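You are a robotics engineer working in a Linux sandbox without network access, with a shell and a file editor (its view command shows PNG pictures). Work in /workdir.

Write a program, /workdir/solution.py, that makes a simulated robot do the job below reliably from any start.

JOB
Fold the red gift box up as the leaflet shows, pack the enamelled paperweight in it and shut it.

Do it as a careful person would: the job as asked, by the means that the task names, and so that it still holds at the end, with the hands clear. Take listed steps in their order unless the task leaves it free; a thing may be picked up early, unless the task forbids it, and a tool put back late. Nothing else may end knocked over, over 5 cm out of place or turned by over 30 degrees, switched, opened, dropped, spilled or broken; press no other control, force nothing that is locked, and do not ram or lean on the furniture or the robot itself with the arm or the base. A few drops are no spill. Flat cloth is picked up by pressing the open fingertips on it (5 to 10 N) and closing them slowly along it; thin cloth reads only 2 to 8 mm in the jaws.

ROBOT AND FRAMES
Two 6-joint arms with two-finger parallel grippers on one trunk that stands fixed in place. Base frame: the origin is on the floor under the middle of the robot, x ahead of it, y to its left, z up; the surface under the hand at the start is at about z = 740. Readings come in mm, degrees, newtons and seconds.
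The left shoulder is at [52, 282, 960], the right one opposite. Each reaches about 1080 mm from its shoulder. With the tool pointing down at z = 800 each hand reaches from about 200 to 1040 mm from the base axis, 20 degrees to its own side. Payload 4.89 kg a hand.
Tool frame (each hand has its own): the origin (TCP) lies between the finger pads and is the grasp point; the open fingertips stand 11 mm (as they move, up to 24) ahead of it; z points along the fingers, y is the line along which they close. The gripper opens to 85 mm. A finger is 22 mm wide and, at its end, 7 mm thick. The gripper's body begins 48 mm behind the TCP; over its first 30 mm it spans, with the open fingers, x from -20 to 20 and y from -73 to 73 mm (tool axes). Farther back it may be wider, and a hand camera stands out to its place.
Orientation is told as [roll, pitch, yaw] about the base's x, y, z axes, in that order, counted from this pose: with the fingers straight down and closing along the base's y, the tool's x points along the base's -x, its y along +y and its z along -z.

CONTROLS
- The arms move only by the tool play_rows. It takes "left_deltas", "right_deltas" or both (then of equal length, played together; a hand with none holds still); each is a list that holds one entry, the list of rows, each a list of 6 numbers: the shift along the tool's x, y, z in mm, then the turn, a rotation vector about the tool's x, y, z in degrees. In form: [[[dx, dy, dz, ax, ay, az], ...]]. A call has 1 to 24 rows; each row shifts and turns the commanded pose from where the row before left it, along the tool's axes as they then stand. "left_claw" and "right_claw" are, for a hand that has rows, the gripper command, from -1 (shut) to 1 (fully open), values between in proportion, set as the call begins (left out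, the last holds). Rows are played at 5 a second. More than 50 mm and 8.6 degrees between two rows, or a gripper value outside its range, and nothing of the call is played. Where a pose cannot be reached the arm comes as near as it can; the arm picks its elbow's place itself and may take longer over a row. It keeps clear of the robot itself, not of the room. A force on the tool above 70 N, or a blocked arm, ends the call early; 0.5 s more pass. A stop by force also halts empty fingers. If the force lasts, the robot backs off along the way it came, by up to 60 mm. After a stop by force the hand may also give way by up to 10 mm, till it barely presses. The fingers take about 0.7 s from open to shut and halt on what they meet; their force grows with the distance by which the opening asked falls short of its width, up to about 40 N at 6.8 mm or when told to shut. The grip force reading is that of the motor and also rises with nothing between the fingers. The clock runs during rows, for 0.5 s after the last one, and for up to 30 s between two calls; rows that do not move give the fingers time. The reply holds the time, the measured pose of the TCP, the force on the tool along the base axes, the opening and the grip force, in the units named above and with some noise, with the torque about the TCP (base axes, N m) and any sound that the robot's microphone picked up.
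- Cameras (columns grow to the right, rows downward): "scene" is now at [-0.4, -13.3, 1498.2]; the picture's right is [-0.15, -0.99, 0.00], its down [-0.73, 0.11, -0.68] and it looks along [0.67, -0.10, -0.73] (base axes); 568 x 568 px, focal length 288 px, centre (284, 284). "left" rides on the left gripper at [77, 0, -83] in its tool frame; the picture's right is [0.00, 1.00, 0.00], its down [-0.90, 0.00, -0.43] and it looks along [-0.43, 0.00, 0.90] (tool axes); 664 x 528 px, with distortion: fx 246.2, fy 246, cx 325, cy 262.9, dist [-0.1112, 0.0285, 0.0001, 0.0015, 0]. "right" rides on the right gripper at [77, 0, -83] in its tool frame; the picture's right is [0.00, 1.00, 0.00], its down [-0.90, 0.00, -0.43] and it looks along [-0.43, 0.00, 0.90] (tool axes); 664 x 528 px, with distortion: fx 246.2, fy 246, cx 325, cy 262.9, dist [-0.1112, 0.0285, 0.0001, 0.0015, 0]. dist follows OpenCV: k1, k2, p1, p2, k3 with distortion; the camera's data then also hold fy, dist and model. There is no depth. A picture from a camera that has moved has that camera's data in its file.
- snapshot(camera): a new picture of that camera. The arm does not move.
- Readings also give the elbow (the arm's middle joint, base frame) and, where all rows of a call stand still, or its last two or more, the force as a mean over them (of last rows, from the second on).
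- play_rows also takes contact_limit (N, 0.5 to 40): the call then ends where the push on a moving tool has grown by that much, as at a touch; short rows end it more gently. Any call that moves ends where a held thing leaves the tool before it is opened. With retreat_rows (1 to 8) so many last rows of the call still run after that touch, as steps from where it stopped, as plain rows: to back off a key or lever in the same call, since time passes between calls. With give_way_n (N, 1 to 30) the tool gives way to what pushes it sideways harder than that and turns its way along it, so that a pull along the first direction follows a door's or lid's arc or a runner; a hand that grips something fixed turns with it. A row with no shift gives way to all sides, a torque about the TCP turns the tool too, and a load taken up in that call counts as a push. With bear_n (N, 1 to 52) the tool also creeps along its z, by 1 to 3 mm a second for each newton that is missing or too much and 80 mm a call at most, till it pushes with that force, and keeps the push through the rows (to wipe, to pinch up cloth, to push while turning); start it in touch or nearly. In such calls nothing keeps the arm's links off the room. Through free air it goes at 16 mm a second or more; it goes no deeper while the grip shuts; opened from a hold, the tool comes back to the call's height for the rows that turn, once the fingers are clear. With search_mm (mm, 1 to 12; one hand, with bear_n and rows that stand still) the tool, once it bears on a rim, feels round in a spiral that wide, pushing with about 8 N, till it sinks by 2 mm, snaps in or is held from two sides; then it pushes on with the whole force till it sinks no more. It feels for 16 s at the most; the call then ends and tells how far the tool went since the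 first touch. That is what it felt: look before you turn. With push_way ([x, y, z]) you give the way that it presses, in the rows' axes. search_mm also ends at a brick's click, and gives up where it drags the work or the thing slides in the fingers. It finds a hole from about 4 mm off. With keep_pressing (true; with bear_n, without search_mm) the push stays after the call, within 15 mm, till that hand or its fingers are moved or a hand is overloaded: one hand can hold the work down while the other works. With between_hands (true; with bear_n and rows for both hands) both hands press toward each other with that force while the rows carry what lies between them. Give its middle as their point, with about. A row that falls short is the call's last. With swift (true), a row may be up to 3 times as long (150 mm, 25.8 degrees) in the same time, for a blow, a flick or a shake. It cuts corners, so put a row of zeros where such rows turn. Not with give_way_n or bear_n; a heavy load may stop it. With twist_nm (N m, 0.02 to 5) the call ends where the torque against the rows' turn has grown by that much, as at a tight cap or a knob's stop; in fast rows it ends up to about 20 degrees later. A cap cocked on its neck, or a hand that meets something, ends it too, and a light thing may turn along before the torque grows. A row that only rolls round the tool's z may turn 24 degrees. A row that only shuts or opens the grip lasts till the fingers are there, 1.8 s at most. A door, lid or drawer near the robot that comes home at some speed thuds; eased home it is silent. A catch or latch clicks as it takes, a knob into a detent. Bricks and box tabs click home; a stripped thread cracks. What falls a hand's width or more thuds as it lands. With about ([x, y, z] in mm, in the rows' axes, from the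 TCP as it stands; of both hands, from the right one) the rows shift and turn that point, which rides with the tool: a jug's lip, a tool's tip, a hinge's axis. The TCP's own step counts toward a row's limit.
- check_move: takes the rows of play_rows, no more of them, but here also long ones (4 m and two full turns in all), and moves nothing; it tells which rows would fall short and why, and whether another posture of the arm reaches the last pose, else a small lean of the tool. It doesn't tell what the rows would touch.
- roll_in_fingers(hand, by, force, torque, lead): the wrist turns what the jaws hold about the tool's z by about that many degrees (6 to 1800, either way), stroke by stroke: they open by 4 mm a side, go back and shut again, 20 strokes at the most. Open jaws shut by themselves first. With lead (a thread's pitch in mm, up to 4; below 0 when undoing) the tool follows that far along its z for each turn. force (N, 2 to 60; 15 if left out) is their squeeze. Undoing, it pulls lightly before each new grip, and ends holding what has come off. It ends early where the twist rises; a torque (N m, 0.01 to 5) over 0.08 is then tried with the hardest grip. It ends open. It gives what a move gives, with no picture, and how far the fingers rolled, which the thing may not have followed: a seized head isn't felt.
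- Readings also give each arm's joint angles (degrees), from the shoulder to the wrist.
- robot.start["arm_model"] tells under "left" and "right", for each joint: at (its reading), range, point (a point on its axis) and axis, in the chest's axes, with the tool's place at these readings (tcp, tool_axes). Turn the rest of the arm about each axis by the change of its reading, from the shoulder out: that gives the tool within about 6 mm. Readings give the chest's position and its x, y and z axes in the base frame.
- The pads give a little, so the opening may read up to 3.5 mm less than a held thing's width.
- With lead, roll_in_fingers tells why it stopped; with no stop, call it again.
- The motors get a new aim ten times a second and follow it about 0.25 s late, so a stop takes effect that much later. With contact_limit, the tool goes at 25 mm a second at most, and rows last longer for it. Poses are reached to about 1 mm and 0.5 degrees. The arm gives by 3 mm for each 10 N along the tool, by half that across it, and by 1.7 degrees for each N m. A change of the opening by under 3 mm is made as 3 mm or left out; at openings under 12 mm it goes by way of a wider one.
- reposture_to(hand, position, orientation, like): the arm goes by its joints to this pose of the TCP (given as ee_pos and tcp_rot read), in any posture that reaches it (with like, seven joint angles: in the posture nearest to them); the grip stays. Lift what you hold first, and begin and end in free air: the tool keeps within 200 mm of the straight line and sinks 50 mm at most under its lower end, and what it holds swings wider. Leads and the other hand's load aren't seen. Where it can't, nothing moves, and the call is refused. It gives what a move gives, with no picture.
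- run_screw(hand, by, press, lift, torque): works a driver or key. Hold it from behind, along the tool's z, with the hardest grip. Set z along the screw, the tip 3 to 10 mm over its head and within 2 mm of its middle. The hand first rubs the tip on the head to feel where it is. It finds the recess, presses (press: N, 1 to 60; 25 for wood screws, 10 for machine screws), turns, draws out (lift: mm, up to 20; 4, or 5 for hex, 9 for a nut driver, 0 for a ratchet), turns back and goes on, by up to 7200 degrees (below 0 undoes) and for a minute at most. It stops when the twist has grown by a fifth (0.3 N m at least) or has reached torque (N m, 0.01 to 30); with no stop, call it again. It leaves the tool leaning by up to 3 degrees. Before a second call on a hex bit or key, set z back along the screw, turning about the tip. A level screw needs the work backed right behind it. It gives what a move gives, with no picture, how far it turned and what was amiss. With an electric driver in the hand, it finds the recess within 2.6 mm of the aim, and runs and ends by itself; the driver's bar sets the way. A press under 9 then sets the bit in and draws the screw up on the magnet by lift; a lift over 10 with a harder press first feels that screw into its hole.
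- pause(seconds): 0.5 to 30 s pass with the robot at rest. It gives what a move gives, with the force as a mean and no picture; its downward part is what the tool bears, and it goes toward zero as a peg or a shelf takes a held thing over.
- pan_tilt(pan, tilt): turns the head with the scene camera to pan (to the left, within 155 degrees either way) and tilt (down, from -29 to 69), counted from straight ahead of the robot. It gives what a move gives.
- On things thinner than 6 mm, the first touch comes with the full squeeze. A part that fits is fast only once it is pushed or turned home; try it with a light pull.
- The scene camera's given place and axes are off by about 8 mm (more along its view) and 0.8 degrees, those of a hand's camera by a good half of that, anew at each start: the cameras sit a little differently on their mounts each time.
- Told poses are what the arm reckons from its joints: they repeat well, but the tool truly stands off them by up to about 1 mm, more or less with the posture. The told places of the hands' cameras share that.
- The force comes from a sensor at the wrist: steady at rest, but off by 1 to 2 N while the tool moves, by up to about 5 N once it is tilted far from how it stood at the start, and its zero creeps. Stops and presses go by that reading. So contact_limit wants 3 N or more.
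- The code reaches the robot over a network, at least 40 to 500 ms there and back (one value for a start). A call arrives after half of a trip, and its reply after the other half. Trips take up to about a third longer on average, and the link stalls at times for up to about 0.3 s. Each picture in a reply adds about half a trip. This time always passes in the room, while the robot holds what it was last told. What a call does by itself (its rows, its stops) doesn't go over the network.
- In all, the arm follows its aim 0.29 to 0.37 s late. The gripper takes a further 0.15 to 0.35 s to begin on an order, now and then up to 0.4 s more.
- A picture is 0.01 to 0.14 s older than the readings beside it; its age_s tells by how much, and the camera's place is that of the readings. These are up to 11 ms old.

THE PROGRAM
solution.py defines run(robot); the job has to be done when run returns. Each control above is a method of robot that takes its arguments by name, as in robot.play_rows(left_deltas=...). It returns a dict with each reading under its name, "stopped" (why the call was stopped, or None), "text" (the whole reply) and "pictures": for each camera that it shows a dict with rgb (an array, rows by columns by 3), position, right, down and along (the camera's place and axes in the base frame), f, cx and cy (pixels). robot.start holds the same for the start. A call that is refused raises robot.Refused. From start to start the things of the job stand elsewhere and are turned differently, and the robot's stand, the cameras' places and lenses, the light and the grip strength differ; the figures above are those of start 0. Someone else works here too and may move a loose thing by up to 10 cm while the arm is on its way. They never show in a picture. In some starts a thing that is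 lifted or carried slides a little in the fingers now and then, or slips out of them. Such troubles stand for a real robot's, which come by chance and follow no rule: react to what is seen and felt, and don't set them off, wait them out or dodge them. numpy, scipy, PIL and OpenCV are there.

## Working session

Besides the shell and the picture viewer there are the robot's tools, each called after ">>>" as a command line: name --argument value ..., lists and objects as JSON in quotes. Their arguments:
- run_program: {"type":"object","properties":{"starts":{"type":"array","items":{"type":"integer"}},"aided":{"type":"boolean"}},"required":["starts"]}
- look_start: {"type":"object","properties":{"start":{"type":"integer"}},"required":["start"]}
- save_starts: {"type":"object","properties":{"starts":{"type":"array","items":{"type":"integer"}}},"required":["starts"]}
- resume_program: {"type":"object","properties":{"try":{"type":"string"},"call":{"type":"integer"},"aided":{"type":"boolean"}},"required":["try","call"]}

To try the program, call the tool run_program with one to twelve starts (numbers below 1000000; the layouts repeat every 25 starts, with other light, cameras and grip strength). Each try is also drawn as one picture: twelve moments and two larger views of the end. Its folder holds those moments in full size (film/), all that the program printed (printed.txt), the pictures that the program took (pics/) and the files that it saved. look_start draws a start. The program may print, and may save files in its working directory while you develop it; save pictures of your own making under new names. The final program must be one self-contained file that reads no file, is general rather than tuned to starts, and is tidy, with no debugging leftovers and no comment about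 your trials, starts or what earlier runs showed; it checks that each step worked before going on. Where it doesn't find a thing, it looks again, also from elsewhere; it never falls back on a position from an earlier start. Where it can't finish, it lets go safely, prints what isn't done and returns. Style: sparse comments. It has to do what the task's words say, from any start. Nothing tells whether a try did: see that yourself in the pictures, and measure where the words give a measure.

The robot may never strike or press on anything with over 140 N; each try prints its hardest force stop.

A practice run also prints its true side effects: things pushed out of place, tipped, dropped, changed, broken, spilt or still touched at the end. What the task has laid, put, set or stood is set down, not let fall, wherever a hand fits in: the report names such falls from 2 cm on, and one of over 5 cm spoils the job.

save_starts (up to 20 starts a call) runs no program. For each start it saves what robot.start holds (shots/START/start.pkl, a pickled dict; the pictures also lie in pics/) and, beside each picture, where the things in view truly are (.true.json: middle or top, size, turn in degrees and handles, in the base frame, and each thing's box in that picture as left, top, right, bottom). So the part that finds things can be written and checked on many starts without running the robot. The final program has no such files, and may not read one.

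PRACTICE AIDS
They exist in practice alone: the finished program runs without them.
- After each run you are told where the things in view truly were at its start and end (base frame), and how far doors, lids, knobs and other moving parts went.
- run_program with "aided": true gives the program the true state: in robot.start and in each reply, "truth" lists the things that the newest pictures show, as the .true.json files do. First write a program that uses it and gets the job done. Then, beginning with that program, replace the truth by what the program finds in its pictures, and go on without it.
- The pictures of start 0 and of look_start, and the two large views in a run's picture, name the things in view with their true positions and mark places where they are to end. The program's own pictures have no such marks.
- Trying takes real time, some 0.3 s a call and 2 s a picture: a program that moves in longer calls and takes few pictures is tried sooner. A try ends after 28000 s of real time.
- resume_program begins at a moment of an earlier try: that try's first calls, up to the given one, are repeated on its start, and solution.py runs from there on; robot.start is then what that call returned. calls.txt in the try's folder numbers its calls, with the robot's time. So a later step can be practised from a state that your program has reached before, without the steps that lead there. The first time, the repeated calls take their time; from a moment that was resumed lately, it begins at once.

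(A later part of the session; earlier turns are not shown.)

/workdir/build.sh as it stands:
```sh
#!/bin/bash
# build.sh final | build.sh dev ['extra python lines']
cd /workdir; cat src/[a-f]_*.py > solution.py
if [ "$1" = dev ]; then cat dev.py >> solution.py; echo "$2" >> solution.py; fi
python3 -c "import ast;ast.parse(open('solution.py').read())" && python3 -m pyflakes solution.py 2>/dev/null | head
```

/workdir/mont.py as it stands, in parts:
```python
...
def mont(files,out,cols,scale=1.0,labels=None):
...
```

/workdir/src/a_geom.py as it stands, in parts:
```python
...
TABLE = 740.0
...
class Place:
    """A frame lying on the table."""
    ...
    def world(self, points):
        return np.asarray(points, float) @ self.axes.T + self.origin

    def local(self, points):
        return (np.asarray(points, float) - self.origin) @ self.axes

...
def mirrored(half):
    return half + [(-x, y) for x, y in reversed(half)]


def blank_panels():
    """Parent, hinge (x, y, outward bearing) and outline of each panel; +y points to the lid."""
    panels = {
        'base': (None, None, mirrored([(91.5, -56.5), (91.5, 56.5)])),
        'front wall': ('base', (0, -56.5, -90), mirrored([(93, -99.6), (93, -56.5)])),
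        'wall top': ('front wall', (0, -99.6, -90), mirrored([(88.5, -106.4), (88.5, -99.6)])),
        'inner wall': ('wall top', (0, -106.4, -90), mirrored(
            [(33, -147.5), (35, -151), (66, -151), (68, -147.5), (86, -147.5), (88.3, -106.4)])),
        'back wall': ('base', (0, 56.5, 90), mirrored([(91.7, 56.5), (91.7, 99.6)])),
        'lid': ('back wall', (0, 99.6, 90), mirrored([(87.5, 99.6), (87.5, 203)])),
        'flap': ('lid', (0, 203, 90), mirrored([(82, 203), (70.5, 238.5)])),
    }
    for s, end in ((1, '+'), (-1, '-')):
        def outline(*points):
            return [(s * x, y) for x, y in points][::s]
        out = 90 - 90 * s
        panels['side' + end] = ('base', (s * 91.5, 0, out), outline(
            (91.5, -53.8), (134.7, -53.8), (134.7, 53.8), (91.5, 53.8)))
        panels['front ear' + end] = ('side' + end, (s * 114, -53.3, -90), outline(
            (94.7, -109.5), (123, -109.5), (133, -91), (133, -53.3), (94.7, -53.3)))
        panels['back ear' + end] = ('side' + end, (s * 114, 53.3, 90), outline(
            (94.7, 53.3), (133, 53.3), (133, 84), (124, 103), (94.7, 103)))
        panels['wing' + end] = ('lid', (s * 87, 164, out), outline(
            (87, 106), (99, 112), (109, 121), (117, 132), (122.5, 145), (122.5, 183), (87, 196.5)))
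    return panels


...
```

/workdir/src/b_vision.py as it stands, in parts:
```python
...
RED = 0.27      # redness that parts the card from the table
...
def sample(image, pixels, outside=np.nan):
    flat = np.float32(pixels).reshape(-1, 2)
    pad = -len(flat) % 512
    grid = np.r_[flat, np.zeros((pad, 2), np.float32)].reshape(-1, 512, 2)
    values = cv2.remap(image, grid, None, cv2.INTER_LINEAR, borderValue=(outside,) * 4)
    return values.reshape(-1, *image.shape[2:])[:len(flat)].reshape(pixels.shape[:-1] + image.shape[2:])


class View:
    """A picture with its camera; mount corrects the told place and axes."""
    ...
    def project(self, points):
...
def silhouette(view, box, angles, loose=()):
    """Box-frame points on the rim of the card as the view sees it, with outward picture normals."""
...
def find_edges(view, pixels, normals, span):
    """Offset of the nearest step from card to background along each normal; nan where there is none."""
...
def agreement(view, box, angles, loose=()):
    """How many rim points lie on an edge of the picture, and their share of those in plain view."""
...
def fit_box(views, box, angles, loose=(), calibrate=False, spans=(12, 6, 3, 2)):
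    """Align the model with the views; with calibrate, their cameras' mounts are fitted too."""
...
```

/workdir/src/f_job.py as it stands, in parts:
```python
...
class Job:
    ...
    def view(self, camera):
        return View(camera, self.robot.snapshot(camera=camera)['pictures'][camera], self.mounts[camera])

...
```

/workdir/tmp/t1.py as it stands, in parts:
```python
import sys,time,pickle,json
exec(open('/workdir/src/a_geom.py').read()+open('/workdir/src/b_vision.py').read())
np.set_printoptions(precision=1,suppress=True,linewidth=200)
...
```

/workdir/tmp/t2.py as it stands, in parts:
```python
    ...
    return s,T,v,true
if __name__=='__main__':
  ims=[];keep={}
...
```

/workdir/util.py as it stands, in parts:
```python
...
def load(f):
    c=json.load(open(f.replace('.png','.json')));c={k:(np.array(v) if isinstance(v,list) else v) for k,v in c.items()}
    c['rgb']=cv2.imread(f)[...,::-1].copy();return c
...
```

```bash
cd /workdir && cat show.py util.py last.sh mont.py; ls runs/038_start4 runs/038_start4/pics; tail -5 runs/038_start4/calls.txt
```

```text
import sys,glob
from mont import *
d=sorted(glob.glob('/workdir/runs/*'))[-1] if sys.argv[1]=='-' else glob.glob(f'/workdir/runs/{sys.argv[1]}*')[0]
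f=sorted(glob.glob(d+'/pics/*.png'))
sel=sys.argv[2] if len(sys.argv)>2 else '3:'
f=eval(f'f[{sel}]') if ':' in sel else [f[int(i)] for i in sel.split(',')]
cols=int(sys.argv[3]) if len(sys.argv)>3 else 3
sc=float(sys.argv[4]) if len(sys.argv)>4 else 0.8
mont(f,'/workdir/tmp/a.png',min(cols,len(f)),sc,[x.split('/')[-1][:-4] for x in f])
import json,cv2,numpy as np
def load(f):
    c=json.load(open(f.replace('.png','.json')));c={k:(np.array(v) if isinstance(v,list) else v) for k,v in c.items()}
    c['rgb']=cv2.imread(f)[...,::-1].copy();return c
def proj(c,P):
    d=P-c['position'];z=d@c['along'];x=d@c['right']/z;y=d@c['down']/z
    if 'dist' in c:
        k1,k2,p1,p2,k3=c['dist'];r=x*x+y*y;g=1+k1*r+k2*r*r+k3*r**3
        x,y=x*g+2*p1*x*y+p2*(r+2*x*x),y*g+p1*(r+2*y*y)+2*p2*x*y
    return np.stack([c['f']*x+c['cx'],c.get('fy',c['f'])*y+c['cy']],-1)
def rect(c,o,yaw,z,xr,yr,s):
    X,Y=np.meshgrid(np.arange(xr[0],xr[1],1/s),np.arange(yr[1],yr[0],-1/s));a=np.radians(yaw)
    P=np.stack([o[0]+X*np.cos(a)-Y*np.sin(a),o[1]+X*np.sin(a)+Y*np.cos(a),X*0+z],-1)
    uv=proj(c,P).astype(np.float32)
    return cv2.remap(c['rgb'],uv[...,0],uv[...,1],cv2.INTER_CUBIC)
cat $(ls -d /workdir/runs/* | tail -1)/printed.txt | cut -c1-${1:-170}
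import sys,cv2,numpy as np
def mont(files,out,cols,scale=1.0,labels=None):
    ims=[cv2.imread(f) if isinstance(f,str) else f for f in files]
    ims=[cv2.resize(i,None,fx=scale,fy=scale,interpolation=cv2.INTER_AREA if scale<1 else cv2.INTER_CUBIC) for i in ims]
    h=max(i.shape[0] for i in ims);w=max(i.shape[1] for i in ims)
    rows=(len(ims)+cols-1)//cols
    M=np.zeros((rows*h,cols*w,3),np.uint8)
    for k,i in enumerate(ims):
        r,c=divmod(k,cols);M[r*h:r*h+i.shape[0],c*w:c*w+i.shape[1]]=i
        if labels: cv2.putText(M,str(labels[k]),(c*w+4,r*h+16),0,0.55,(0,255,255),2)
    cv2.imwrite(out,M)
runs/038_start4:
calls.txt
film
film.png
look_004.pkl
look_011.pkl
look_042.pkl
pics
printed.txt
solution.py
state_front_wall_368.pkl

runs/038_start4/pics:
193_left.json
193_left.png
200_right.json
200_right.png
234_right.json
234_right.png
189 456.8 s play_rows
190 460.0 s play_rows
191 461.4 s play_rows
192 463.2 s play_rows
193 463.6 s snapshot
```

View /workdir/runs/038_start4/pics/234_right.png

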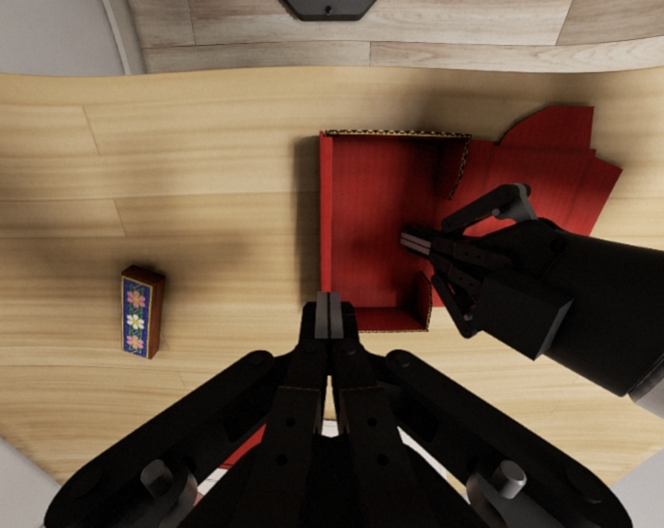

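```bash
cd /workdir && ls tmp | head -80; cat > tmp/ov.py <<'EOF'
import sys,glob,pickle,json
sys.path.insert(0,'/workdir')
src=''.join(open(f).read() for f in sorted(glob.glob('/workdir/src/[a-f]_*.py')))
exec(src)
from util import load
from mont import mont
def get(run,n):
    d=glob.glob(f'/workdir/runs/{run}*')[0]
    k=pickle.load(open(f'{d}/look_{int(n):03d}.pkl','rb'))
    for f in sorted(glob.glob(d+'/pics/*.png')):
        if k['camera'] in f:
            j=json.load(open(f.replace('.png','.json')))
            if np.linalg.norm(np.array(j['position'])-k['position'])<0.05: best=f
    c=load(best)
    return View(k['camera'],c,k['mounts'][k['camera']]),Place(*k['box'],TABLE),k,best
def draw(view,box,angles,loose,sc=1.5):
    im=cv2.resize(np.uint8(view.rgb[...,::-1]),None,fx=sc,fy=sc)
    points,normals=silhouette(view,box,angles,loose)
    px=view.project(box.world(points))
    hits=np.abs(find_edges(view,px,normals,2.5))<2.5
    misses=(sample(view.clear,px-3*normals,0)>0.5)|(sample(view.redness,px+4*normals)>RED)
    for p,h,m in zip(px,hits,misses):
        cv2.circle(im,tuple(np.int32((p+.5)*sc)),2,(0,255,0) if h else (255,0,255) if m else (255,255,0),-1)
    return im
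if __name__=='__main__':
    ims=[]
    for n in sys.argv[2].split(','):
        v,b,k,f=get(sys.argv[1],n); print(f,agreement(v,b,k['angles'],k['loose']),{a:round(x) for a,x in k['angles'].items()},k['loose'])
        ims.append(draw(v,b,k['angles'],k['loose'],1.5 if ',' not in sys.argv[2] else 1.1))
    mont(ims,'/workdir/tmp/a.png',min(2,len(ims)),1.0)
EOF
python3 tmp/ov.py 038 42
```

```text
a.png
b.png
col.py
grip.pkl
m.png
t1.py
t2.py
t3.py
t4.py
t5.py
tables.pkl
top.py
/workdir/runs/038_start4/pics/234_right.png (np.int64(61), np.float64(0.4552238805970149)) {'side+': 90, 'side-': 90, 'front ear+': 90, 'front ear-': 90, 'back ear+': 98, 'back ear-': 94, 'front wall': 90, 'wall top': 88, 'inner wall': 92} set()
```

View /workdir/tmp/a.png

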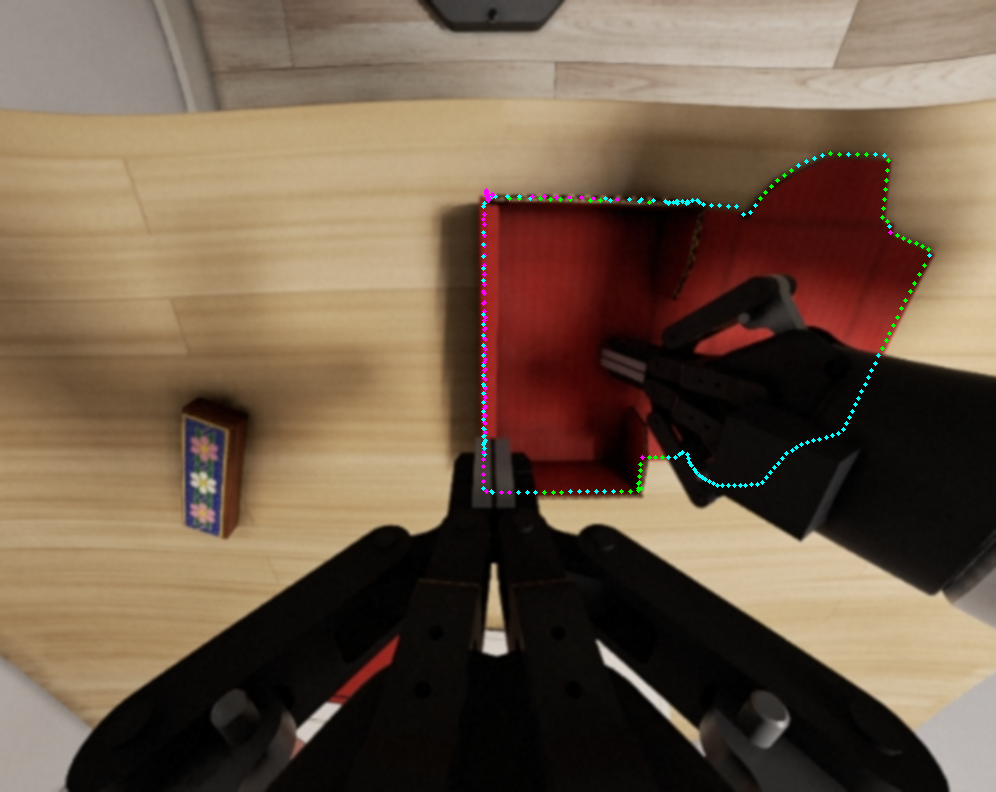

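```bash
cd /workdir && python3 - <<'EOF'
import re
p='src/a_geom.py'; s=open(p).read()
s=s.replace("mirrored([(93, -99.6), (93, -56.5)])","mirrored([(93, -101), (93, -55.2)])")
s=s.replace("mirrored([(88.5, -106.4), (88.5, -99.6)])","mirrored([(88.5, -107.7), (88.5, -98.2)])")
s=s.replace("mirrored([(91.7, 56.5), (91.7, 99.6)])","mirrored([(91.7, 55.2), (91.7, 101)])")
s=s.replace("mirrored([(87.5, 99.6), (87.5, 203)])","mirrored([(87.5, 98.2), (87.5, 203)])")
open(p,'w').write(s)
EOF
cat >> tmp/ov.py <<'EOF'
    for sp in ((5,3,2),(12,6,3,2)):
        nb=fit_box([v],b,k['angles'],k['loose'],spans=sp); print(b.local(nb.origin).round(1),round(nb.yaw-b.yaw,1),agreement(v,nb,k['angles'],k['loose']))
EOF
python3 tmp/ov.py 038 42; ./build.sh dev "RESUME='/workdir/runs/037_start4/state_front_wall_368.pkl'; VERBOSE=('shut','*')"
```

```text
/workdir/runs/038_start4/pics/234_right.png (np.int64(63), np.float64(0.6702127659574468)) {'side+': 90, 'side-': 90, 'front ear+': 90, 'front ear-': 90, 'back ear+': 98, 'back ear-': 94, 'front wall': 90, 'wall top': 88, 'inner wall': 92} set()
[2.  2.6 0. ] 0.1 (np.int64(86), np.float64(0.6825396825396826))
[2.  2.6 0. ] 0.1 (np.int64(86), np.float64(0.6771653543307087))
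```

>>> resume_program --try "037_start4" --call 151 --aided true

```text
start 4: the program ran to its end; ended at 840 s after 211 calls; force stops 0; side effects: none; picture: runs/039_start4/film.png
truly, at the start (base frame, mm): red gift box middle [720.0, 64.0, 741.0], turned -113.0 degrees; enamelled paperweight middle [793.0, -244.0, 751.0], turned -22.0 degrees; red gift box inside top [722.0, 63.0, 743.0], turned -113.0 degrees; red gift box left front ear middle [690.0, 199.0, 741.0], turned to -0.0 degrees (shut 90.0, open 0.0); red gift box inner wall middle [602.0, 113.0, 741.0], turned to 0.0 degrees (shut 90.0, open 0.0); red gift box wall top middle [625.0, 104.0, 741.0], turned to -0.0 degrees (shut 90.0, open 0.0); red gift box front wall middle [648.0, 94.0, 741.0], turned to -0.0 degrees (shut 90.0, open 0.0); red gift box left side middle [764.0, 168.0, 741.0], turned to 0.0 degrees (shut 90.0, open 0.0); red gift box left back ear middle [835.0, 138.0, 741.0], turned to 0.0 degrees (shut 90.0, open 0.0); red gift box right front ear middle [602.0, -9.0, 741.0], turned to -0.0 degrees (shut 90.0, open 0.0); red gift box back wall middle [792.0, 33.0, 741.0], turned to -0.0 degrees (shut 90.0, open 0.0); red gift box right side middle [676.0, -41.0, 741.0], turned to 0.0 degrees (shut 90.0, open 0.0); red gift box right back ear middle [748.0, -70.0, 741.0], turned to 0.0 degrees (shut 90.0, open 0.0); red gift box right lid wing middle [822.0, -90.0, 741.0], turned to 0.0 degrees (shut 90.0, open 0.0); red gift box left lid wing middle [902.0, 99.0, 741.0], turned to 0.0 degrees (shut 90.0, open 0.0); red gift box lid middle [860.0, 5.0, 741.0], turned to -0.0 degrees (shut 90.0, open 0.0)
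truly, at the end (base frame, mm): red gift box middle [693.0, 37.0, 741.0], turned -1.0 degrees; enamelled paperweight middle [692.0, 37.0, 754.0], turned 0.0 degrees; red gift box inside top [693.0, 39.0, 743.0], turned -1.0 degrees; red gift box left lid wing middle [607.0, 101.0, 825.0], turned to 90.9 degrees (shut 90.0, open 0.0); red gift box lid flap middle [694.0, 98.0, 890.0], turned to 30.3 degrees (shut 90.0, open 0.0)
truly, parts that move: red gift box left front ear turns from 90 (shut) to 0 (open) degrees: -0 at the start, -0 to 93.8 on the way, 89.5 at the end; red gift box inner wall turns from 90 (shut) to 0 (open) degrees: 0 at the start, -0.9 to 108.7 on the way, 95.4 at the end; red gift box wall top turns from 90 (shut) to 0 (open) degrees: -0 at the start, -0.4 to 98.4 on the way, 83.5 at the end; red gift box front wall turns from 90 (shut) to 0 (open) degrees: -0 at the start, -0 to 90.7 on the way, 89.3 at the end; red gift box left side turns from 90 (shut) to 0 (open) degrees: 0 at the start, 0 to 90.7 on the way, 89.6 at the end; red gift box left back ear turns from 90 (shut) to 0 (open) degrees: 0 at the start, 0 to 92.6 on the way, 88.9 at the end; red gift box right front ear turns from 90 (shut) to 0 (open) degrees: -0 at the start, -0 to 93.4 on the way, 89.5 at the end; red gift box back wall turns from 90 (shut) to 0 (open) degrees: -0 at the start, -0.9 to 90.7 on the way, 49.2 at the end
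.2  1.4] w0 fw=89 wt=83 iw=96 bw=46 l=5 fl=58 s+=90 fe+=90 be+=93 w+=93 s-=90 fe-=90 be-=92 w-=91
      r [  0.3 -57.7  44.2] F[-5.9 -0.7 20.6] w0 fw=89 wt=84 iw=96 bw=46 l=5 fl=58 s+=90 fe+=90 be+=93 w+=93 s-=90 fe-=90 be-=92 w-=91
      r [  0.4 -57.7  44.2] F[-4.6 -0.6 24.6] w0 fw=89 wt=84 iw=96 bw=46 l=5 fl=58 s+=90 fe+=90 be+=93 w+=93 s-=90 fe-=90 be-=92 w-=91
      l [  0.9 186.5  62.6] F[ 1.5  1.8 -2.1] w61 fw=89 wt=84 iw=96 bw=46 l=5 fl=58 s+=90 fe+=90 be+=93 w+=93 s-=90 fe-=90 be-=92 w-=91
      l [-0.5 41.6 70.5] F[1.9 2.6 1.2] w61 fw=89 wt=84 iw=96 bw=91 l=39 fl=57 s+=90 fe+=90 be+=93 w+=93 s-=90 fe-=90 be-=92 w-=91
      l [-0.3 32.4 64.6] F[ 0.9  4.  -1. ] w61 fw=89 wt=84 iw=96 bw=91 l=48 fl=57 s+=90 fe+=90 be+=93 w+=93 s-=90 fe-=90 be-=92 w-=91
      r [ -1.7 -96.   53.4] F[-0.4 -0.9  0.2] w0 fw=89 wt=84 iw=96 bw=91 l=48 fl=57 s+=90 fe+=90 be+=93 w+=93 s-=90 fe-=90 be-=92 w-=91
      l [ 0.5 32.4 50.1] F[0.8 1.4 1. ] w61 fw=89 wt=84 iw=96 bw=91 l=58 fl=57 s+=90 fe+=90 be+=93 w+=93 s-=90 fe-=90 be-=92 w-=91
      r [  0.8 -56.4  48.5] F[-0.8 -4.9  0.1] w0 fw=89 wt=84 iw=96 bw=89 l=57 fl=93 s+=90 fe+=90 be+=93 w+=93 s-=90 fe-=90 be-=92 w-=91
      l [ 0.6 32.4 39.8] F[0.  3.4 3.2] w61 fw=89 wt=84 iw=96 bw=89 l=70 fl=106 s+=90 fe+=90 be+=93 w+=93 s-=90 fe-=90 be-=92 w-=91
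      r [  0.1 -73.   88.8] F[ 0.  -0.2  0.2] w0 fw=89 wt=84 iw=96 bw=90 l=72 fl=60 s+=90 fe+=90 be+=93 w+=93 s-=90 fe-=90 be-=92 w-=91
      l [ 0.1 31.6 31.2] F[1.3 1.1 1.2] w61 fw=89 wt=84 iw=96 bw=89 l=81 fl=59 s+=90 fe+=90 be+=93 w+=93 s-=90 fe-=90 be-=92 w-=91
      r [  0.1 -35.9  63.8] F[ 0.  -0.2  0.6] w0 fw=89 wt=84 iw=96 bw=89 l=82 fl=56 s+=90 fe+=90 be+=93 w+=93 s-=90 fe-=90 be-=92 w-=91
      r [  0.3 -36.   51.1] F[-1.8 -1.   7.9] w0 fw=89 wt=84 iw=95 bw=87 l=91 fl=10 s+=90 fe+=90 be+=89 w+=92 s-=90 fe-=90 be-=89 w-=91
      r [  0.7 -60.7 119.4] F[-0.4 -0.   0.1] w0 fw=89 wt=84 iw=95 bw=87 l=84 fl=30 s+=90 fe+=90 be+=89 w+=92 s-=90 fe-=90 be-=89 w-=91
      l [-0.3 40.  38.6] F[ 0.7  1.  -1.1] w61 fw=89 wt=84 iw=95 bw=85 l=75 fl=30 s+=90 fe+=90 be+=89 w+=92 s-=90 fe-=90 be-=89 w-=91
      l [  0.3  92.1 120.2] F[ 0.5  1.4 -2. ] w61 fw=89 wt=84 iw=95 bw=52 l=51 fl=30 s+=90 fe+=90 be+=89 w+=92 s-=90 fe-=90 be-=89 w-=91
* shut [770.6-832] box[693.  37.]-0 est l=90 | true fw=89 wt=84 iw=95 bw=49 l=49 fl=30 s+=90 fe+=90 be+=89 w+=92 s-=90 fe-=90 be-=89 w-=91
     r184:56/0.92 d1 err[-0.3  0.2]0.8 ; l191:127/0.98 d5 err[3.3 0. ]-0.0 ; r209:65/0.90 d5 err[ 0.6 -0.1]0.9
```

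```bash
cd /workdir && ./last.sh 220 | head -40
```

```text
   heard: click, click [463]
* front wall [367.7-466] box[688.  40.]0 est fw=90 | true fw=89 wt=83 iw=96 s+=90 fe+=90 be+=94 s-=90 fe-=90 be-=92
     l4:139/1.00 d2 err[-0.4  0.2]0.4 ; r11:106/0.91 d2 err[-2.2  0.6]0.5 ; r44:49/0.70 d0 err[-3.  -0.4]0.4
* wing+ [466.3-527] box[694.  39.]1 est s+=90 w+=92 | true fw=89 wt=83 iw=96 s+=90 fe+=90 be+=94 w+=93 s-=90 fe-=90 be-=92
     r48:123/0.97 d4 err[ 0.8 -0.3]0.3 ; l55:88/0.99 d3 err[ 2.5 -2.3]0.6 ; l72:86/0.99 d1 err[ 2.2 -1.9]0.7
* wing- [527.3-588] box[695.  42.]0 est s-=90 w-=93 | true fw=89 wt=83 iw=96 s+=90 fe+=90 be+=94 w+=93 s-=90 fe-=90 be-=92 w-=91
     r77:113/0.96 d1 err[ 1.9 -1. ]0.4 ; l84:121/1.00 d2 err[2.7 1.1]0.6 ; l100:104/1.00 d1 err[2.3 0.4]0.5
* flap [587.9-648] box[695.  40.]1 est fl=58 | true fw=89 wt=83 iw=96 fl=57 s+=90 fe+=90 be+=94 w+=93 s-=90 fe-=90 be-=92 w-=91
     r105:104/0.95 d2 err[ 2.1 -0.7]0.5 ; l112:83/1.00 d1 err[ 2.4 -1.1]0.3 ; l130:59/1.00 d2 err[ 3.1 -0.1]0.9
* back wall [648.3-719] box[697.  40.]1 est bw=44 | true fw=89 wt=83 iw=96 bw=47 l=5 fl=58 s+=90 fe+=90 be+=93 w+=93 s-=90 fe-=90 be-=92 w-=91
     r135:140/0.93 d3 err[ 0.3 -0.6]0.6 ; l142:177/0.94 d3 err[2.5 0.6]0.9 ; l158:39/1.00 d2 err[3.7 0.2]1.5
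   weight scene [ 800. -251.] (array([ 7. , -6.6]), 0)
   weight right [ 793. -244.] (array([-0.3, -0.5]), 0)
   weight right [ 793. -244.] (array([0.1, 0.5]), 0)
   weight right [ 793. -244.] (array([0.1, 0.5]), 0)
   weight right [692.  39.] (array([-0.3,  0.2]), 1)
* pack [718.8-771] box[692.  38.]0 est  | true fw=89 wt=83 iw=96 bw=46 l=5 fl=58 s+=90 fe+=90 be+=93 w+=93 s-=90 fe-=90 be-=92 w-=91
     r175:35/0.76 d7 err[-0.4 -0.8]1.1 ; r182:81/0.99 d1 err[-0.5 -1. ]0.9
      r [  0.  -58.5  60.1] F[-1.1  0.5  1.1] w0 fw=89 wt=83 iw=96 bw=46 l=5 fl=58 s+=90 fe+=90 be+=93 w+=93 s-=90 fe-=90 be-=92 w-=91
      r [ -0.  -58.7  56. ] F[-1.4  0.3  1.3] w0 fw=89 wt=83 iw=96 bw=46 l=5 fl=58 s+=90 fe+=90 be+=93 w+=93 s-=90 fe-=90 be-=92 w-=91
      r [  0.4 -57.2  49.2] F[-1.1  0.2  1.4] w0 fw=89 wt=83 iw=96 bw=46 l=5 fl=58 s+=90 fe+=90 be+=93 w+=93 s-=90 fe-=90 be-=92 w-=91
      r [  0.3 -57.7  44.2] F[-5.9 -0.7 20.6] w0 fw=89 wt=84 iw=96 bw=46 l=5 fl=58 s+=90 fe+=90 be+=93 w+=93 s-=90 fe-=90 be-=92 w-=91
      r [  0.4 -57.7  44.2] F[-4.6 -0.6 24.6] w0 fw=89 wt=84 iw=96 bw=46 l=5 fl=58 s+=90 fe+=90 be+=93 w+=93 s-=90 fe-=90 be-=92 w-=91
      l [  0.9 186.5  62.6] F[ 1.5  1.8 -2.1] w61 fw=89 wt=84 iw=96 bw=46 l=5 fl=58 s+=90 fe+=90 be+=93 w+=93 s-=90 fe-=90 be-=92 w-=91
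      l [-0.5 41.6 70.5] F[1.9 2.6 1.2] w61 fw=89 wt=84 iw=96 bw=91 l=39 fl=57 s+=90 fe+=90 be+=93 w+=93 s-=90 fe-=90 be-=92 w-=91
      l [-0.3 32.4 64.6] F[ 0.9  4.  -1. ] w61 fw=89 wt=84 iw=96 bw=91 l=48 fl=57 s+=90 fe+=90 be+=93 w+=93 s-=90 fe-=90 be-=92 w-=91
      r [ -1.7 -96.   53.4] F[-0.4 -0.9  0.2] w0 fw=89 wt=84 iw=96 bw=91 l=48 fl=57 s+=90 fe+=90 be+=93 w+=93 s-=90 fe-=90 be-=92 w-=91
      l [ 0.5 32.4 50.1] F[0.8 1.4 1. ] w61 fw=89 wt=84 iw=96 bw=91 l=58 fl=57 s+=90 fe+=90 be+=93 w+=93 s-=90 fe-=90 be-=92 w-=91
      r [  0.8 -56.4  48.5] F[-0.8 -4.9  0.1] w0 fw=89 wt=84 iw=96 bw=89 l=57 fl=93 s+=90 fe+=90 be+=93 w+=93 s-=90 fe-=90 be-=92 w-=91
      l [ 0.6 32.4 39.8] F[0.  3.4 3.2] w61 fw=89 wt=84 iw=96 bw=89 l=70 fl=106 s+=90 fe+=90 be+=93 w+=93 s-=90 fe-=90 be-=92 w-=91
      r [  0.1 -73.   88.8] F[ 0.  -0.2  0.2] w0 fw=89 wt=84 iw=96 bw=90 l=72 fl=60 s+=90 fe+=90 be+=93 w+=93 s-=90 fe-=90 be-=92 w-=91
      l [ 0.1 31.6 31.2] F[1.3 1.1 1.2] w61 fw=89 wt=84 iw=96 bw=89 l=81 fl=59 s+=90 fe+=90 be+=93 w+=93 s-=90 fe-=90 be-=92 w-=91
      r [  0.1 -35.9  63.8] F[ 0.  -0.2  0.6] w0 fw=89 wt=84 iw=96 bw=89 l=82 fl=56 s+=90 fe+=90 be+=93 w+=93 s-=90 fe-=90 be-=92 w-=91
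      r [  0.3 -36.   51.1] F[-1.8 -1.   7.9] w0 fw=89 wt=84 iw=95 bw=87 l=91 fl=10 s+=90 fe+=90 be+=89 w+=92 s-=90 fe-=90 be-=89 w-=91
      r [  0.7 -60.7 119.4] F[-0.4 -0.   0.1] w0 fw=89 wt=84 iw=95 bw=87 l=84 fl=30 s+=90 fe+=90 be+=89 w+=92 s-=90 fe-=90 be-=89 w-=91
      l [-0.3 40.  38.6] F[ 0.7  1.  -1.1] w61 fw=89 wt=84 iw=95 bw=85 l=75 fl=30 s+=90 fe+=90 be+=89 w+=92 s-=90 fe-=90 be-=89 w-=91
      l [  0.3  92.1 120.2] F[ 0.5  1.4 -2. ] w61 fw=89 wt=84 iw=95 bw=52 l=51 fl=30 s+=90 fe+=90 be+=89 w+=92 s-=90 fe-=90 be-=89 w-=91
* shut [770.6-832] box[693.  37.]-0 est l=90 | true fw=89 wt=84 iw=95 bw=49 l=49 fl=30 s+=90 fe+=90 be+=89 w+=92 s-=90 fe-=90 be-=89 w-=91
     r184:56/0.92 d1 err[-0.3  0.2]0.8 ; l191:127/0.98 d5 err[3.3 0. ]-0.0 ; r209:65/0.90 d5 err[ 0.6 -0.1]0.9
```

View /workdir/runs/039_start4/film.png

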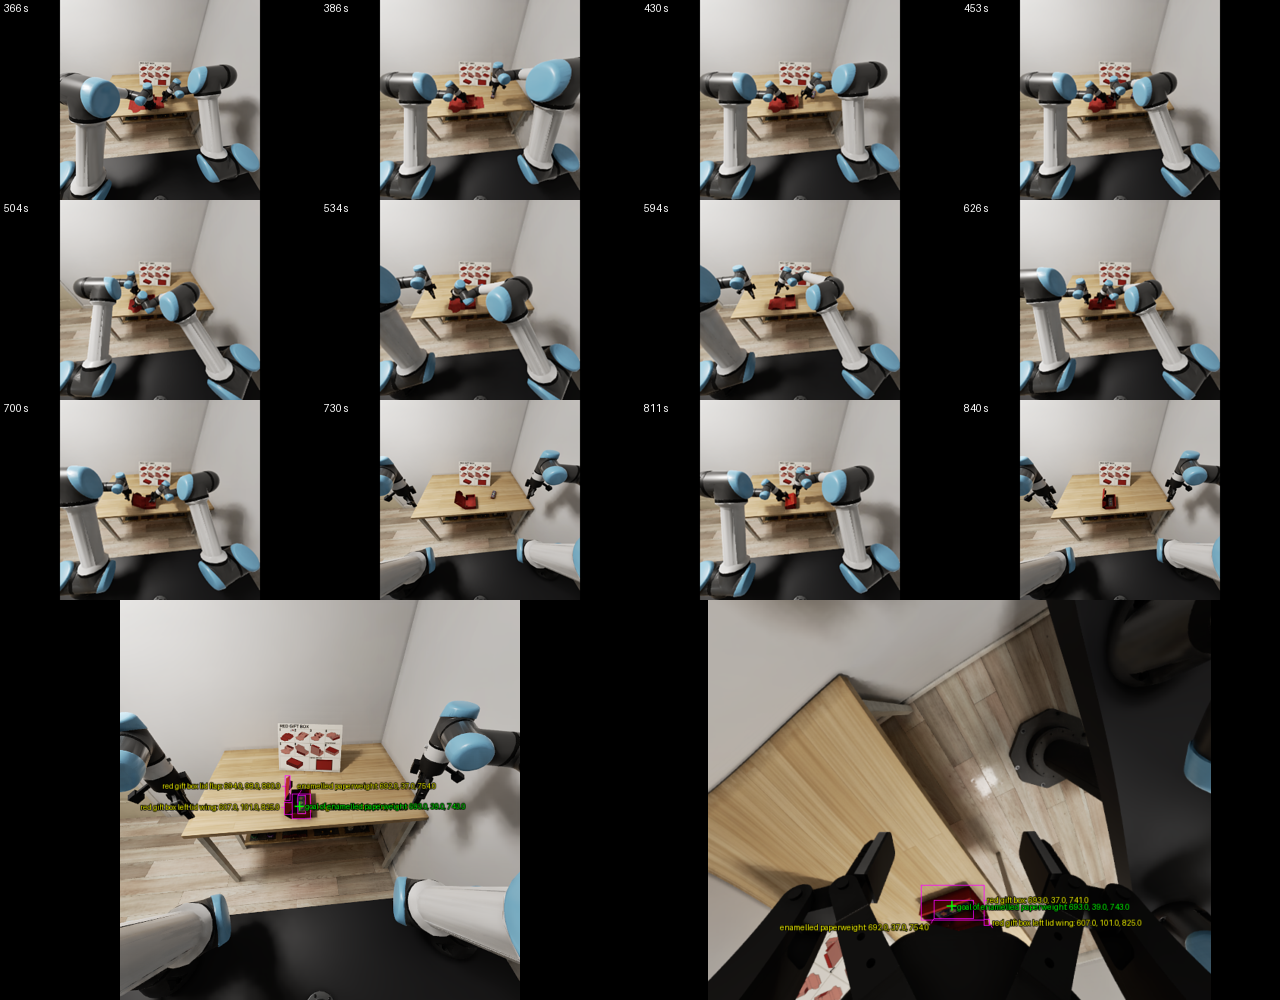

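```bash
cd /workdir && cat exp_close.py; for r in 033 034 036; do echo $r; cut -c1-190 runs/$r*/printed.txt | tail -24; done
```

```text
def A_at(y,z,w=60,lam=35):
    c,s=cs(lam); t=TIP-tiplen(w)
    return ((0,y+(w/2+3.5)*c-t*s,z-(w/2+3.5)*s-t*c),tool(180,(0,lam)))
def on_lid(bw,lid,r,lam=35):
    c,s=cs(bw); c2,s2=cs(bw+lid); off=1.35+3.5*abs(cs(180-bw-lid-lam)[1])
    return A_at(56.5+43.1*c+r*c2+off*s2,1.35+43.1*s+r*s2-off*c2,60,lam)
def final(e):
    c,s=cs(e); y=58.5-63.5*cs(35)[0]
    return A_at(y,44.45+(56.5-y)*s/c+(1.35+3.5*abs(cs(e-35)[1]))/c)
def face(y,z,lean=-8):
    c,s=cs(lean); return ((0,y-11*c,z+11*s),tool(-90,(0,lean)))
def run(robot):
    b=B(robot); b.HIDE=('ear','side','top','inner','front','wing'); b.snap('scene'); frame2(b)
    h='left'; g='right'
    hold(b,g,(0,-58),tool(-90,(0,-30)),force=25,z=40); b.snap('scene'); frame2(b)
    p,R=on_lid(45,8,88); b.go(h,(np.add(p,(0,60,30)),R),(np.add(p,(0,20,-5)),R),claw=60/42.5-1)
    for k in [(45,8,88),(60,13,88),(75,15,88),(88,17,88),(90,30,80),(90,43,62)]:
        b.go(h,on_lid(*k),step=15); b.log(str(k),h)
    b.go(h,final(38),step=8,wait=1); b.log('38',h)
    b.go(g,((0,-70,62),tool(-90,(0,-30))),face(-85,66),step=15,wait=1); sync(b,g); b.log('R off',h)
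    b.go(h,final(27),step=8,wait=1); b.log('27',h)
    for p in [(-70,66),(-66,63),(-62,58),(-56,54),(-50,52),(-44,51)]:
        b.go(g,face(*p),step=5,wait=1); b.log(str(p),h,g)
    for e in (22,18,14):
        b.go(h,final(e),step=4,wait=1); b.log(str(e),h,g)
    b.go(g,face(-56,54),face(-62,90),step=10,wait=1); b.log('R off',h,g); b.snap('scene')
    for e in (10,6):
        b.go(h,final(e),step=4,wait=1); b.log(str(e),h,g)
    b.go(g,((0,-34,90),tool(-90,(0,-8))),((0,-34,62),tool(-90,(0,-8))),wait=1)
    for z in (55,50,47,45,43):
        b.go(g,((0,-34,z),tool(-90,(0,-8))),step=3,wait=1); b.log(str(z),h,g)
    b.go(g,((0,-34,52),tool(-90,(0,-8))),((0,-60,120),tool(-90,(0,-8))),step=15); b.log('R off',h)
    p,R=final(6); b.go(h,(np.add(p,(0,8,8)),R),step=5,wait=2); b.log('L off',h)
    b.go(h,(np.add(p,(0,50,70)),R))
    for i in range(3): b.snap('scene'); print(b.ang()); b.pause(20)
    b.snap('right')
033
hold r tip[ 0.4 10.2  8.9] F[-6.5 -3.2 40.2] w0.0 lf=57 | [501 101 741] -11 t0 
pinch l tip[  0.5 207.   17.7] F[ 1.3 -0.9  0.1] w2.8 lf=74 | [501 101 741] -11 t0 
(0, 12, 83) l tip[  0.4 202.9  39. ] F[ 2.8 -0.5 -0.7] w3.1 bw=5 lid=5 lf=73 | [501 101 741] -11 t0 
(0, 25, 90) l tip[  0.4 194.7  62. ] F[0.9 4.2 0. ] w3.1 bw=10 lid=11 lf=70 | [501 101 741] -11 t0 
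(15, 25, 98) l tip[  0.3 175.7  95.6] F[ 3.1  1.6 -0.9] w2.8 bw=20 lid=18 lf=60 | [501 101 741] -11 t0 
(30, 25, 105) l tip[  0.2 149.3 123.5] F[ 3.8  1.  -1.3] w2.8 bw=34 lid=20 lf=52 | [501 101 741] -11 t0 
(45, 25, 110) l tip[  0.1 116.4 144.9] F[ 2.5  0.2 -1.5] w3.1 bw=49 lid=20 lf=42 | [501 101 741] -11 t0 
(60, 25, 115) l tip[ -0.1  80.5 156.6] F[ 3.1  1.1 -0.1] w3.1 bw=64 lid=20 lf=32 | [501 101 741] -11 t0 
down l tip[ -0.4 153.7 119.8] F[-2.7  0.6  0.3] w3.1 bw=37 lid=12 lf=60 | [501 101 741] -11 t0 
open l tip[ -0.3 154.3 119.1] F[-0.4 -1.5 -1.1] w50.1 bw=26 lid=7 lf=57 | [501 101 741] -11 t0 
off l tip[  0.6 243.8 179.2] F[-0.3 -1.2 -0.7] w50.1 bw=26 lid=7 lf=57 | [501 101 741] -11 t0 
(175, 62) l tip[ -0.1 186.2  62.6] F[-0.4  0.7  0.3] w0.0 bw=30 lid=9 lf=61 | [501 101 741] -11 t0 
(158, 85) l tip[  0.1 168.4  85.3] F[-0.2  0.2 -1.1] w0.0 bw=40 lid=10 lf=57 | [501 101 741] -11 t0 
(126, 108) l tip[  0.2 136.2 109. ] F[ 0.1  0.  -0.9] w0.0 bw=53 lid=13 lf=57 | [501 101 741] -11 t0 
(95, 120) l tip[  0.  105.6 120.8] F[-0.1  0.6 -0.9] w0.0 bw=64 lid=15 lf=57 | [501 101 741] -11 t0 
(60, 122) l tip[ -0.6  70.5 122.7] F[ 0.5  0.8 -0.5] w0.0 bw=79 lid=16 lf=57 | [501 101 741] -11 t0 
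(42, 122) l tip[ -0.6  53.  122.5] F[ 0.5  0.6 -0.5] w0.0 bw=87 lid=16 lf=57 | [501 101 741] -11 t0 
rel l tip[ -0.  180.6  80.9] F[-0.1 -0.4 -0.3] w0.0 bw=45 lid=8 lf=57 | [501 101 741] -11 t0 
at r tip[  61.7 -332.8    4. ] F[ 0.2  0.9 -0.5] w72.0 bw=45 lid=8 lf=57 | [501 100 741] -11 t0 
grip r tip[  61.7 -332.7    4.1] F[-0.2  0.8  1. ] w42.0 bw=45 lid=8 lf=57 | [501 100 741] -11 t0 
lift r tip[  61.6 -333.    75.2] F[ 1.   0.1 -2.7] w42.0 bw=45 lid=8 lf=57 | [501 100 741] -11 t0 
[0.6, 0.17, -2.34]
set r tip[-0.6  0.4  7.1] F[0.4 1.  2.9] w42.0 bw=45 lid=8 lf=57 | [501 100 741] -11 t0 
out r tip[ -0.5   0.1 109.3] F[ 1.5  0.7 -0.8] w60.5 bw=45 lid=8 lf=57 | [501 100 741] -11 t0 
034
R off l tip[ 0.4 32.3 64. ] F[-0.1 -0.1  1.9] w60.5 bw=91 lid=48 lf=57 | [501  99 741] -11 t0 
27 l tip[ 0.8 31.4 51.3] F[-0.8 -0.2  3.9] w60.8 bw=91 lid=58 lf=57 | [501  99 741] -11 t0 
(-70, 66) l tip[ 0.7 31.4 51.1] F[-0.5 -0.4  3.1] w60.8 r tip[ -0.  -80.1  64.6] F[-0.3 -0.5 -1. ] w0.0 bw=91 lid=58 lf=57 | [501  99 741] -11 t0 
(-66, 63) l tip[ 0.7 31.5 51.1] F[-0.6 -0.3  2.9] w60.8 r tip[  0.2 -76.4  61.5] F[-0.3  0.4 -0.4] w0.0 bw=91 lid=58 lf=57 | [501  99 741] -11 t0 
(-62, 58) l tip[ 0.7 31.5 51.1] F[-0.4 -0.4  2.5] w60.8 r tip[  0.  -72.9  56. ] F[-0.6  0.3 -0.2] w0.0 bw=91 lid=58 lf=57 | [501  99 741] -11 t0 
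(-56, 54) l tip[ 0.6 32.4 51.8] F[-1.6  2.2  4.7] w60.8 r tip[  0.1 -67.2  52. ] F[-0.4 -2.9  0. ] w0.0 bw=90 lid=57 lf=70 | [501  99 741] -11 t0 
(-50, 52) l tip[ 0.7 32.5 52.8] F[-1.9  3.1  6.9] w61.3 r tip[ -0.  -62.   49.3] F[-0.5 -4.3 -0.3] w0.0 bw=89 lid=57 lf=80 | [501  99 741] -11 t0 
(-44, 51) l tip[ 0.7 33.2 53.3] F[-0.5  3.7  9.6] w61.6 r tip[  0.  -56.3  47.7] F[ 0.9 -5.1  0.2] w0.0 bw=88 lid=57 lf=89 | [501  99 741] -11 t0 
22 l tip[ 0.7 32.5 46.9] F[-1.4  2.8  7.1] w61.3 r tip[ -0.3 -55.6  48. ] F[-0.2 -3.7 -0.2] w0.0 bw=91 lid=61 lf=102 | [501  99 741] -11 t0 
18 l tip[ 0.7 32.3 43.3] F[0.1 0.8 7.1] w61.3 r tip[ -0.2 -55.5  48.2] F[ 0.2 -2.9 -0.2] w0.0 bw=89 lid=67 lf=104 | [501  99 741] -11 t0 
14 l tip[ 0.8 32.2 39.4] F[-1.7  0.7  5. ] w60.8 r tip[ -0.1 -55.2  48.7] F[ 0.1 -2.8 -0.3] w0.0 bw=87 lid=74 lf=102 | [501  99 741] -11 t0 
R off l tip[ 0.8 32.5 38.9] F[-1.2  1.   4.5] w60.8 r tip[  0.3 -73.1  88.4] F[ 0.3  0.5 -1.1] w0.0 bw=87 lid=75 lf=94 | [501  99 741] -11 t0 
10 l tip[ 0.8 32.  35. ] F[-0.9  0.4  3.6] w60.8 r tip[  0.3 -73.1  88.4] F[ 0.   0.5 -1.1] w0.0 bw=86 lid=81 lf=92 | [501  99 741] -11 t0 
6 l tip[ 0.6 31.9 32.4] F[-0.7 -2.2  4.8] w61.3 r tip[  0.3 -73.1  88.4] F[ 0.1  0.5 -1.3] w0.0 bw=86 lid=83 lf=92 | [501  99 741] -11 t0 
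55 l tip[-0.2 31.6 30.5] F[-0.  -0.5  0.6] w60.5 r tip[  0.1 -33.6  54.8] F[ 0.1 -0.5  1.6] w0.0 bw=87 lid=89 lf=89 | [501  99 741] -11 t0 
50 l tip[-0.2 31.6 30.5] F[ 0.1 -0.3  0.7] w60.5 r tip[  0.  -34.3  50.2] F[-0.5 -0.4  1.5] w0.0 bw=87 lid=92 lf=88 | [501  99 741] -11 t0 
47 l tip[-0.2 31.6 30.5] F[-0.1 -0.1  0.6] w60.5 r tip[  0.1 -33.9  47.6] F[-0.8 -0.2  2. ] w0.0 bw=87 lid=93 lf=86 | [501  99 741] -11 t0 
45 l tip[-0.2 31.6 30.5] F[ 0.2 -0.3  0.9] w60.5 r tip[  0.1 -34.1  45. ] F[-1.2 -0.3  1.3] w0.0 bw=87 lid=94 lf=85 | [501  99 741] -11 t0 
43 l tip[-0.2 31.6 30.5] F[-0.  -0.3  0.6] w60.5 r tip[ -0.1 -33.2  43. ] F[-1.1  1.1  1. ] w0.0 bw=87 lid=95 lf=84 | [501  99 741] -11 t0 
R off l tip[-0.1 31.5 30.5] F[ 0.  -0.1  0.8] w60.5 bw=87 lid=95 lf=84 | [501  99 741] -11 t0 
L off l tip[ 0.1 39.6 38.6] F[-0.8 -0.9  0.1] w60.5 bw=87 lid=95 lf=84 | [501  99 741] -11 t0 
bw=87 lid=95 lf=84 | [501  99 741] -11 t0
bw=87 lid=95 lf=84 | [501  99 741] -11 t0
bw=87 lid=95 lf=84 | [501  99 741] -11 t0
036
at(0, 0) w0 N10 step15 F[-2.2  0.6  7.6]:
   (0, 50),0: tip[-4.9 18.8] dyaw-0.3 F[ 0.1 -4.9  8.9] T0.02
   (50, 0),0: tip[20.2 25.6] dyaw-0.1 F[-4.9 -0.3 10. ] T-0.03
   (-50, -50),0: tip[6.2 6. ] dyaw-1.2 F[1.2 4.  8.7] T-0.03
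at(0, 0) w0 N25 step15 F[-5.1  1.3 21.2]:
   (0, 50),0: tip[-3.6 16.1] dyaw-0.8 F[ 0.3 -7.6 18.8] T0.02
   (50, 0),0: tip[ 7.9 20.3] dyaw0.2 F[-9.2 -2.2 20.7] T-0.02
   (-50, -50),0: tip[-4.5  0.4] dyaw-0.6 F[ 4.3  7.6 18.9] T-0.05
at(-109, 119) w85 N10 step15 F[-2.8  0.4  9.3]:
   (0, 50),0: tip[-4.8 19.3] dyaw-2.1 F[ 0.3 -3.7  8.7] T0.01
   (0, -50),0: tip[-3.6  0.3] dyaw-0.4 F[-0.7  4.4  8.6] T0.0
   (0, 0),25: tip[-1.1  1.4] dyaw-12.2 F[-0.1  0.3  9.3] T-0.22
   (0, 0),-25: tip[-1.5  0.7] dyaw1.1 F[0.9 0.2 6.2] T0.17
at(-109, 119) w85 N10 step5 F[-2.7  0.7  9.4]:
   (0, 50),0: tip[-4.  14.1] dyaw-2.0 F[ 0.6 -3.3  6.2] T-0.01
   (0, -50),0: tip[-3.6  1.9] dyaw0.0 F[-1.9  4.1  8.9] T0.02
   (0, 0),25: tip[-2.   2.1] dyaw-12.2 F[1.6 0.  6.3] T-0.09
   (0, 0),-25: tip[-1.9  2.5] dyaw0.7 F[-0.8 -0.4  8.7] T0.2
STOP stopped in row 3 (left hand): the held thing left the tool; the commanded pose is now the measured one
at(-109, 119) w75 N10 step15 F[-1.5  0.5  5.5]:
   (0, 50),0: tip[-6.4 21.3] dyaw-2.7 F[-0.3 -1.7  6.5] T-0.01
   (0, -50),0: tip[-4.1  0.7] dyaw-0.9 F[-0.6  3.5  6.9] T0.01
   (0, 0),25: tip[-3.  -0.1] dyaw-21.8 F[0.7 0.7 1.9] T-0.01
   (0, 0),-25: tip[-3.5 -0.8] dyaw0.3 F[0.2 0.  5.8] T0.12
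```

```bash
cd /workdir && python3 tmp/ov.py 039 209,175,158,184; cat runs/039_start4/calls.txt | tail -45 | tr '\n' ';'
```

```text
/workdir/runs/039_start4/pics/412_right.png (np.int64(65), np.float64(0.9027777777777778)) {'side+': 90, 'side-': 90, 'front ear+': 90, 'front ear-': 90, 'back ear+': 90, 'back ear-': 90, 'front wall': 90, 'wall top': 90, 'inner wall': 90, 'wing+': 90, 'wing-': 90, 'flap': 90, 'back wall': 90, 'lid': 90, 'base': 90} {'flap', 'wing+', 'back wall', 'wing-', 'lid'}
/workdir/runs/039_start4/pics/376_right.png (np.int64(35), np.float64(0.7608695652173914)) {'side+': 90, 'side-': 90, 'front ear+': 90, 'front ear-': 90, 'back ear+': 98, 'back ear-': 94, 'front wall': 90, 'wall top': 88, 'inner wall': 92, 'wing+': 92, 'wing-': 93, 'flap': 58, 'back wall': 44, 'lid': 8} {'flap', 'wing+', 'back wall', 'wing-', 'lid'}
/workdir/runs/039_start4/pics/359_left.png (np.int64(39), np.float64(1.0)) {'side+': 90, 'side-': 90, 'front ear+': 90, 'front ear-': 90, 'back ear+': 98, 'back ear-': 94, 'front wall': 90, 'wall top': 88, 'inner wall': 92, 'wing+': 92, 'wing-': 93, 'flap': 58, 'back wall': 45, 'lid': 8} {'flap', 'wing+', 'back wall', 'wing-', 'lid'}
/workdir/runs/039_start4/pics/386_right.png (np.int64(56), np.float64(0.9180327868852459)) {'side+': 90, 'side-': 90, 'front ear+': 90, 'front ear-': 90, 'back ear+': 98, 'back ear-': 94, 'front wall': 90, 'wall top': 88, 'inner wall': 92, 'wing+': 92, 'wing-': 93, 'flap': 58, 'back wall': 44, 'lid': 8} {'flap', 'wing+', 'back wall', 'wing-', 'lid'}
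[ 0. -0.  0.] -0.0 (np.int64(56), np.float64(0.9180327868852459))
[0. 0. 0.] -0.0 (np.int64(56), np.float64(0.9180327868852459))
318 739.3 s play_rows;319 739.6 s snapshot;320 741.4 s play_rows;321 742.6 s play_rows;322 745.5 s play_rows;323 748.0 s play_rows;324 753.8 s play_rows;325 757.8 s play_rows;326 758.2 s snapshot;327 759.8 s play_rows;328 763.2 s play_rows;329 765.4 s play_rows;330 767.4 s play_rows;331 769.2 s play_rows;332 770.6 s play_rows;333 771.0 s snapshot;334 775.7 s play_rows;335 776.1 s snapshot;336 778.0 s play_rows;337 779.4 s play_rows;338 780.9 s play_rows;339 782.5 s play_rows;340 784.3 s play_rows;341 787.9 s play_rows;342 788.3 s snapshot;343 790.5 s play_rows;344 796.3 s play_rows;345 797.9 s play_rows;346 800.2 s play_rows;347 802.0 s play_rows;348 806.2 s play_rows;349 808.6 s play_rows;350 811.0 s play_rows;351 813.0 s play_rows;352 814.5 s play_rows;353 817.8 s play_rows;354 820.0 s play_rows;355 821.6 s play_rows;356 823.3 s play_rows;357 826.9 s play_rows;358 828.3 s play_rows;359 832.2 s play_rows;360 832.6 s snapshot;361 835.8 s play_rows;362 839.6 s play_rows;
```

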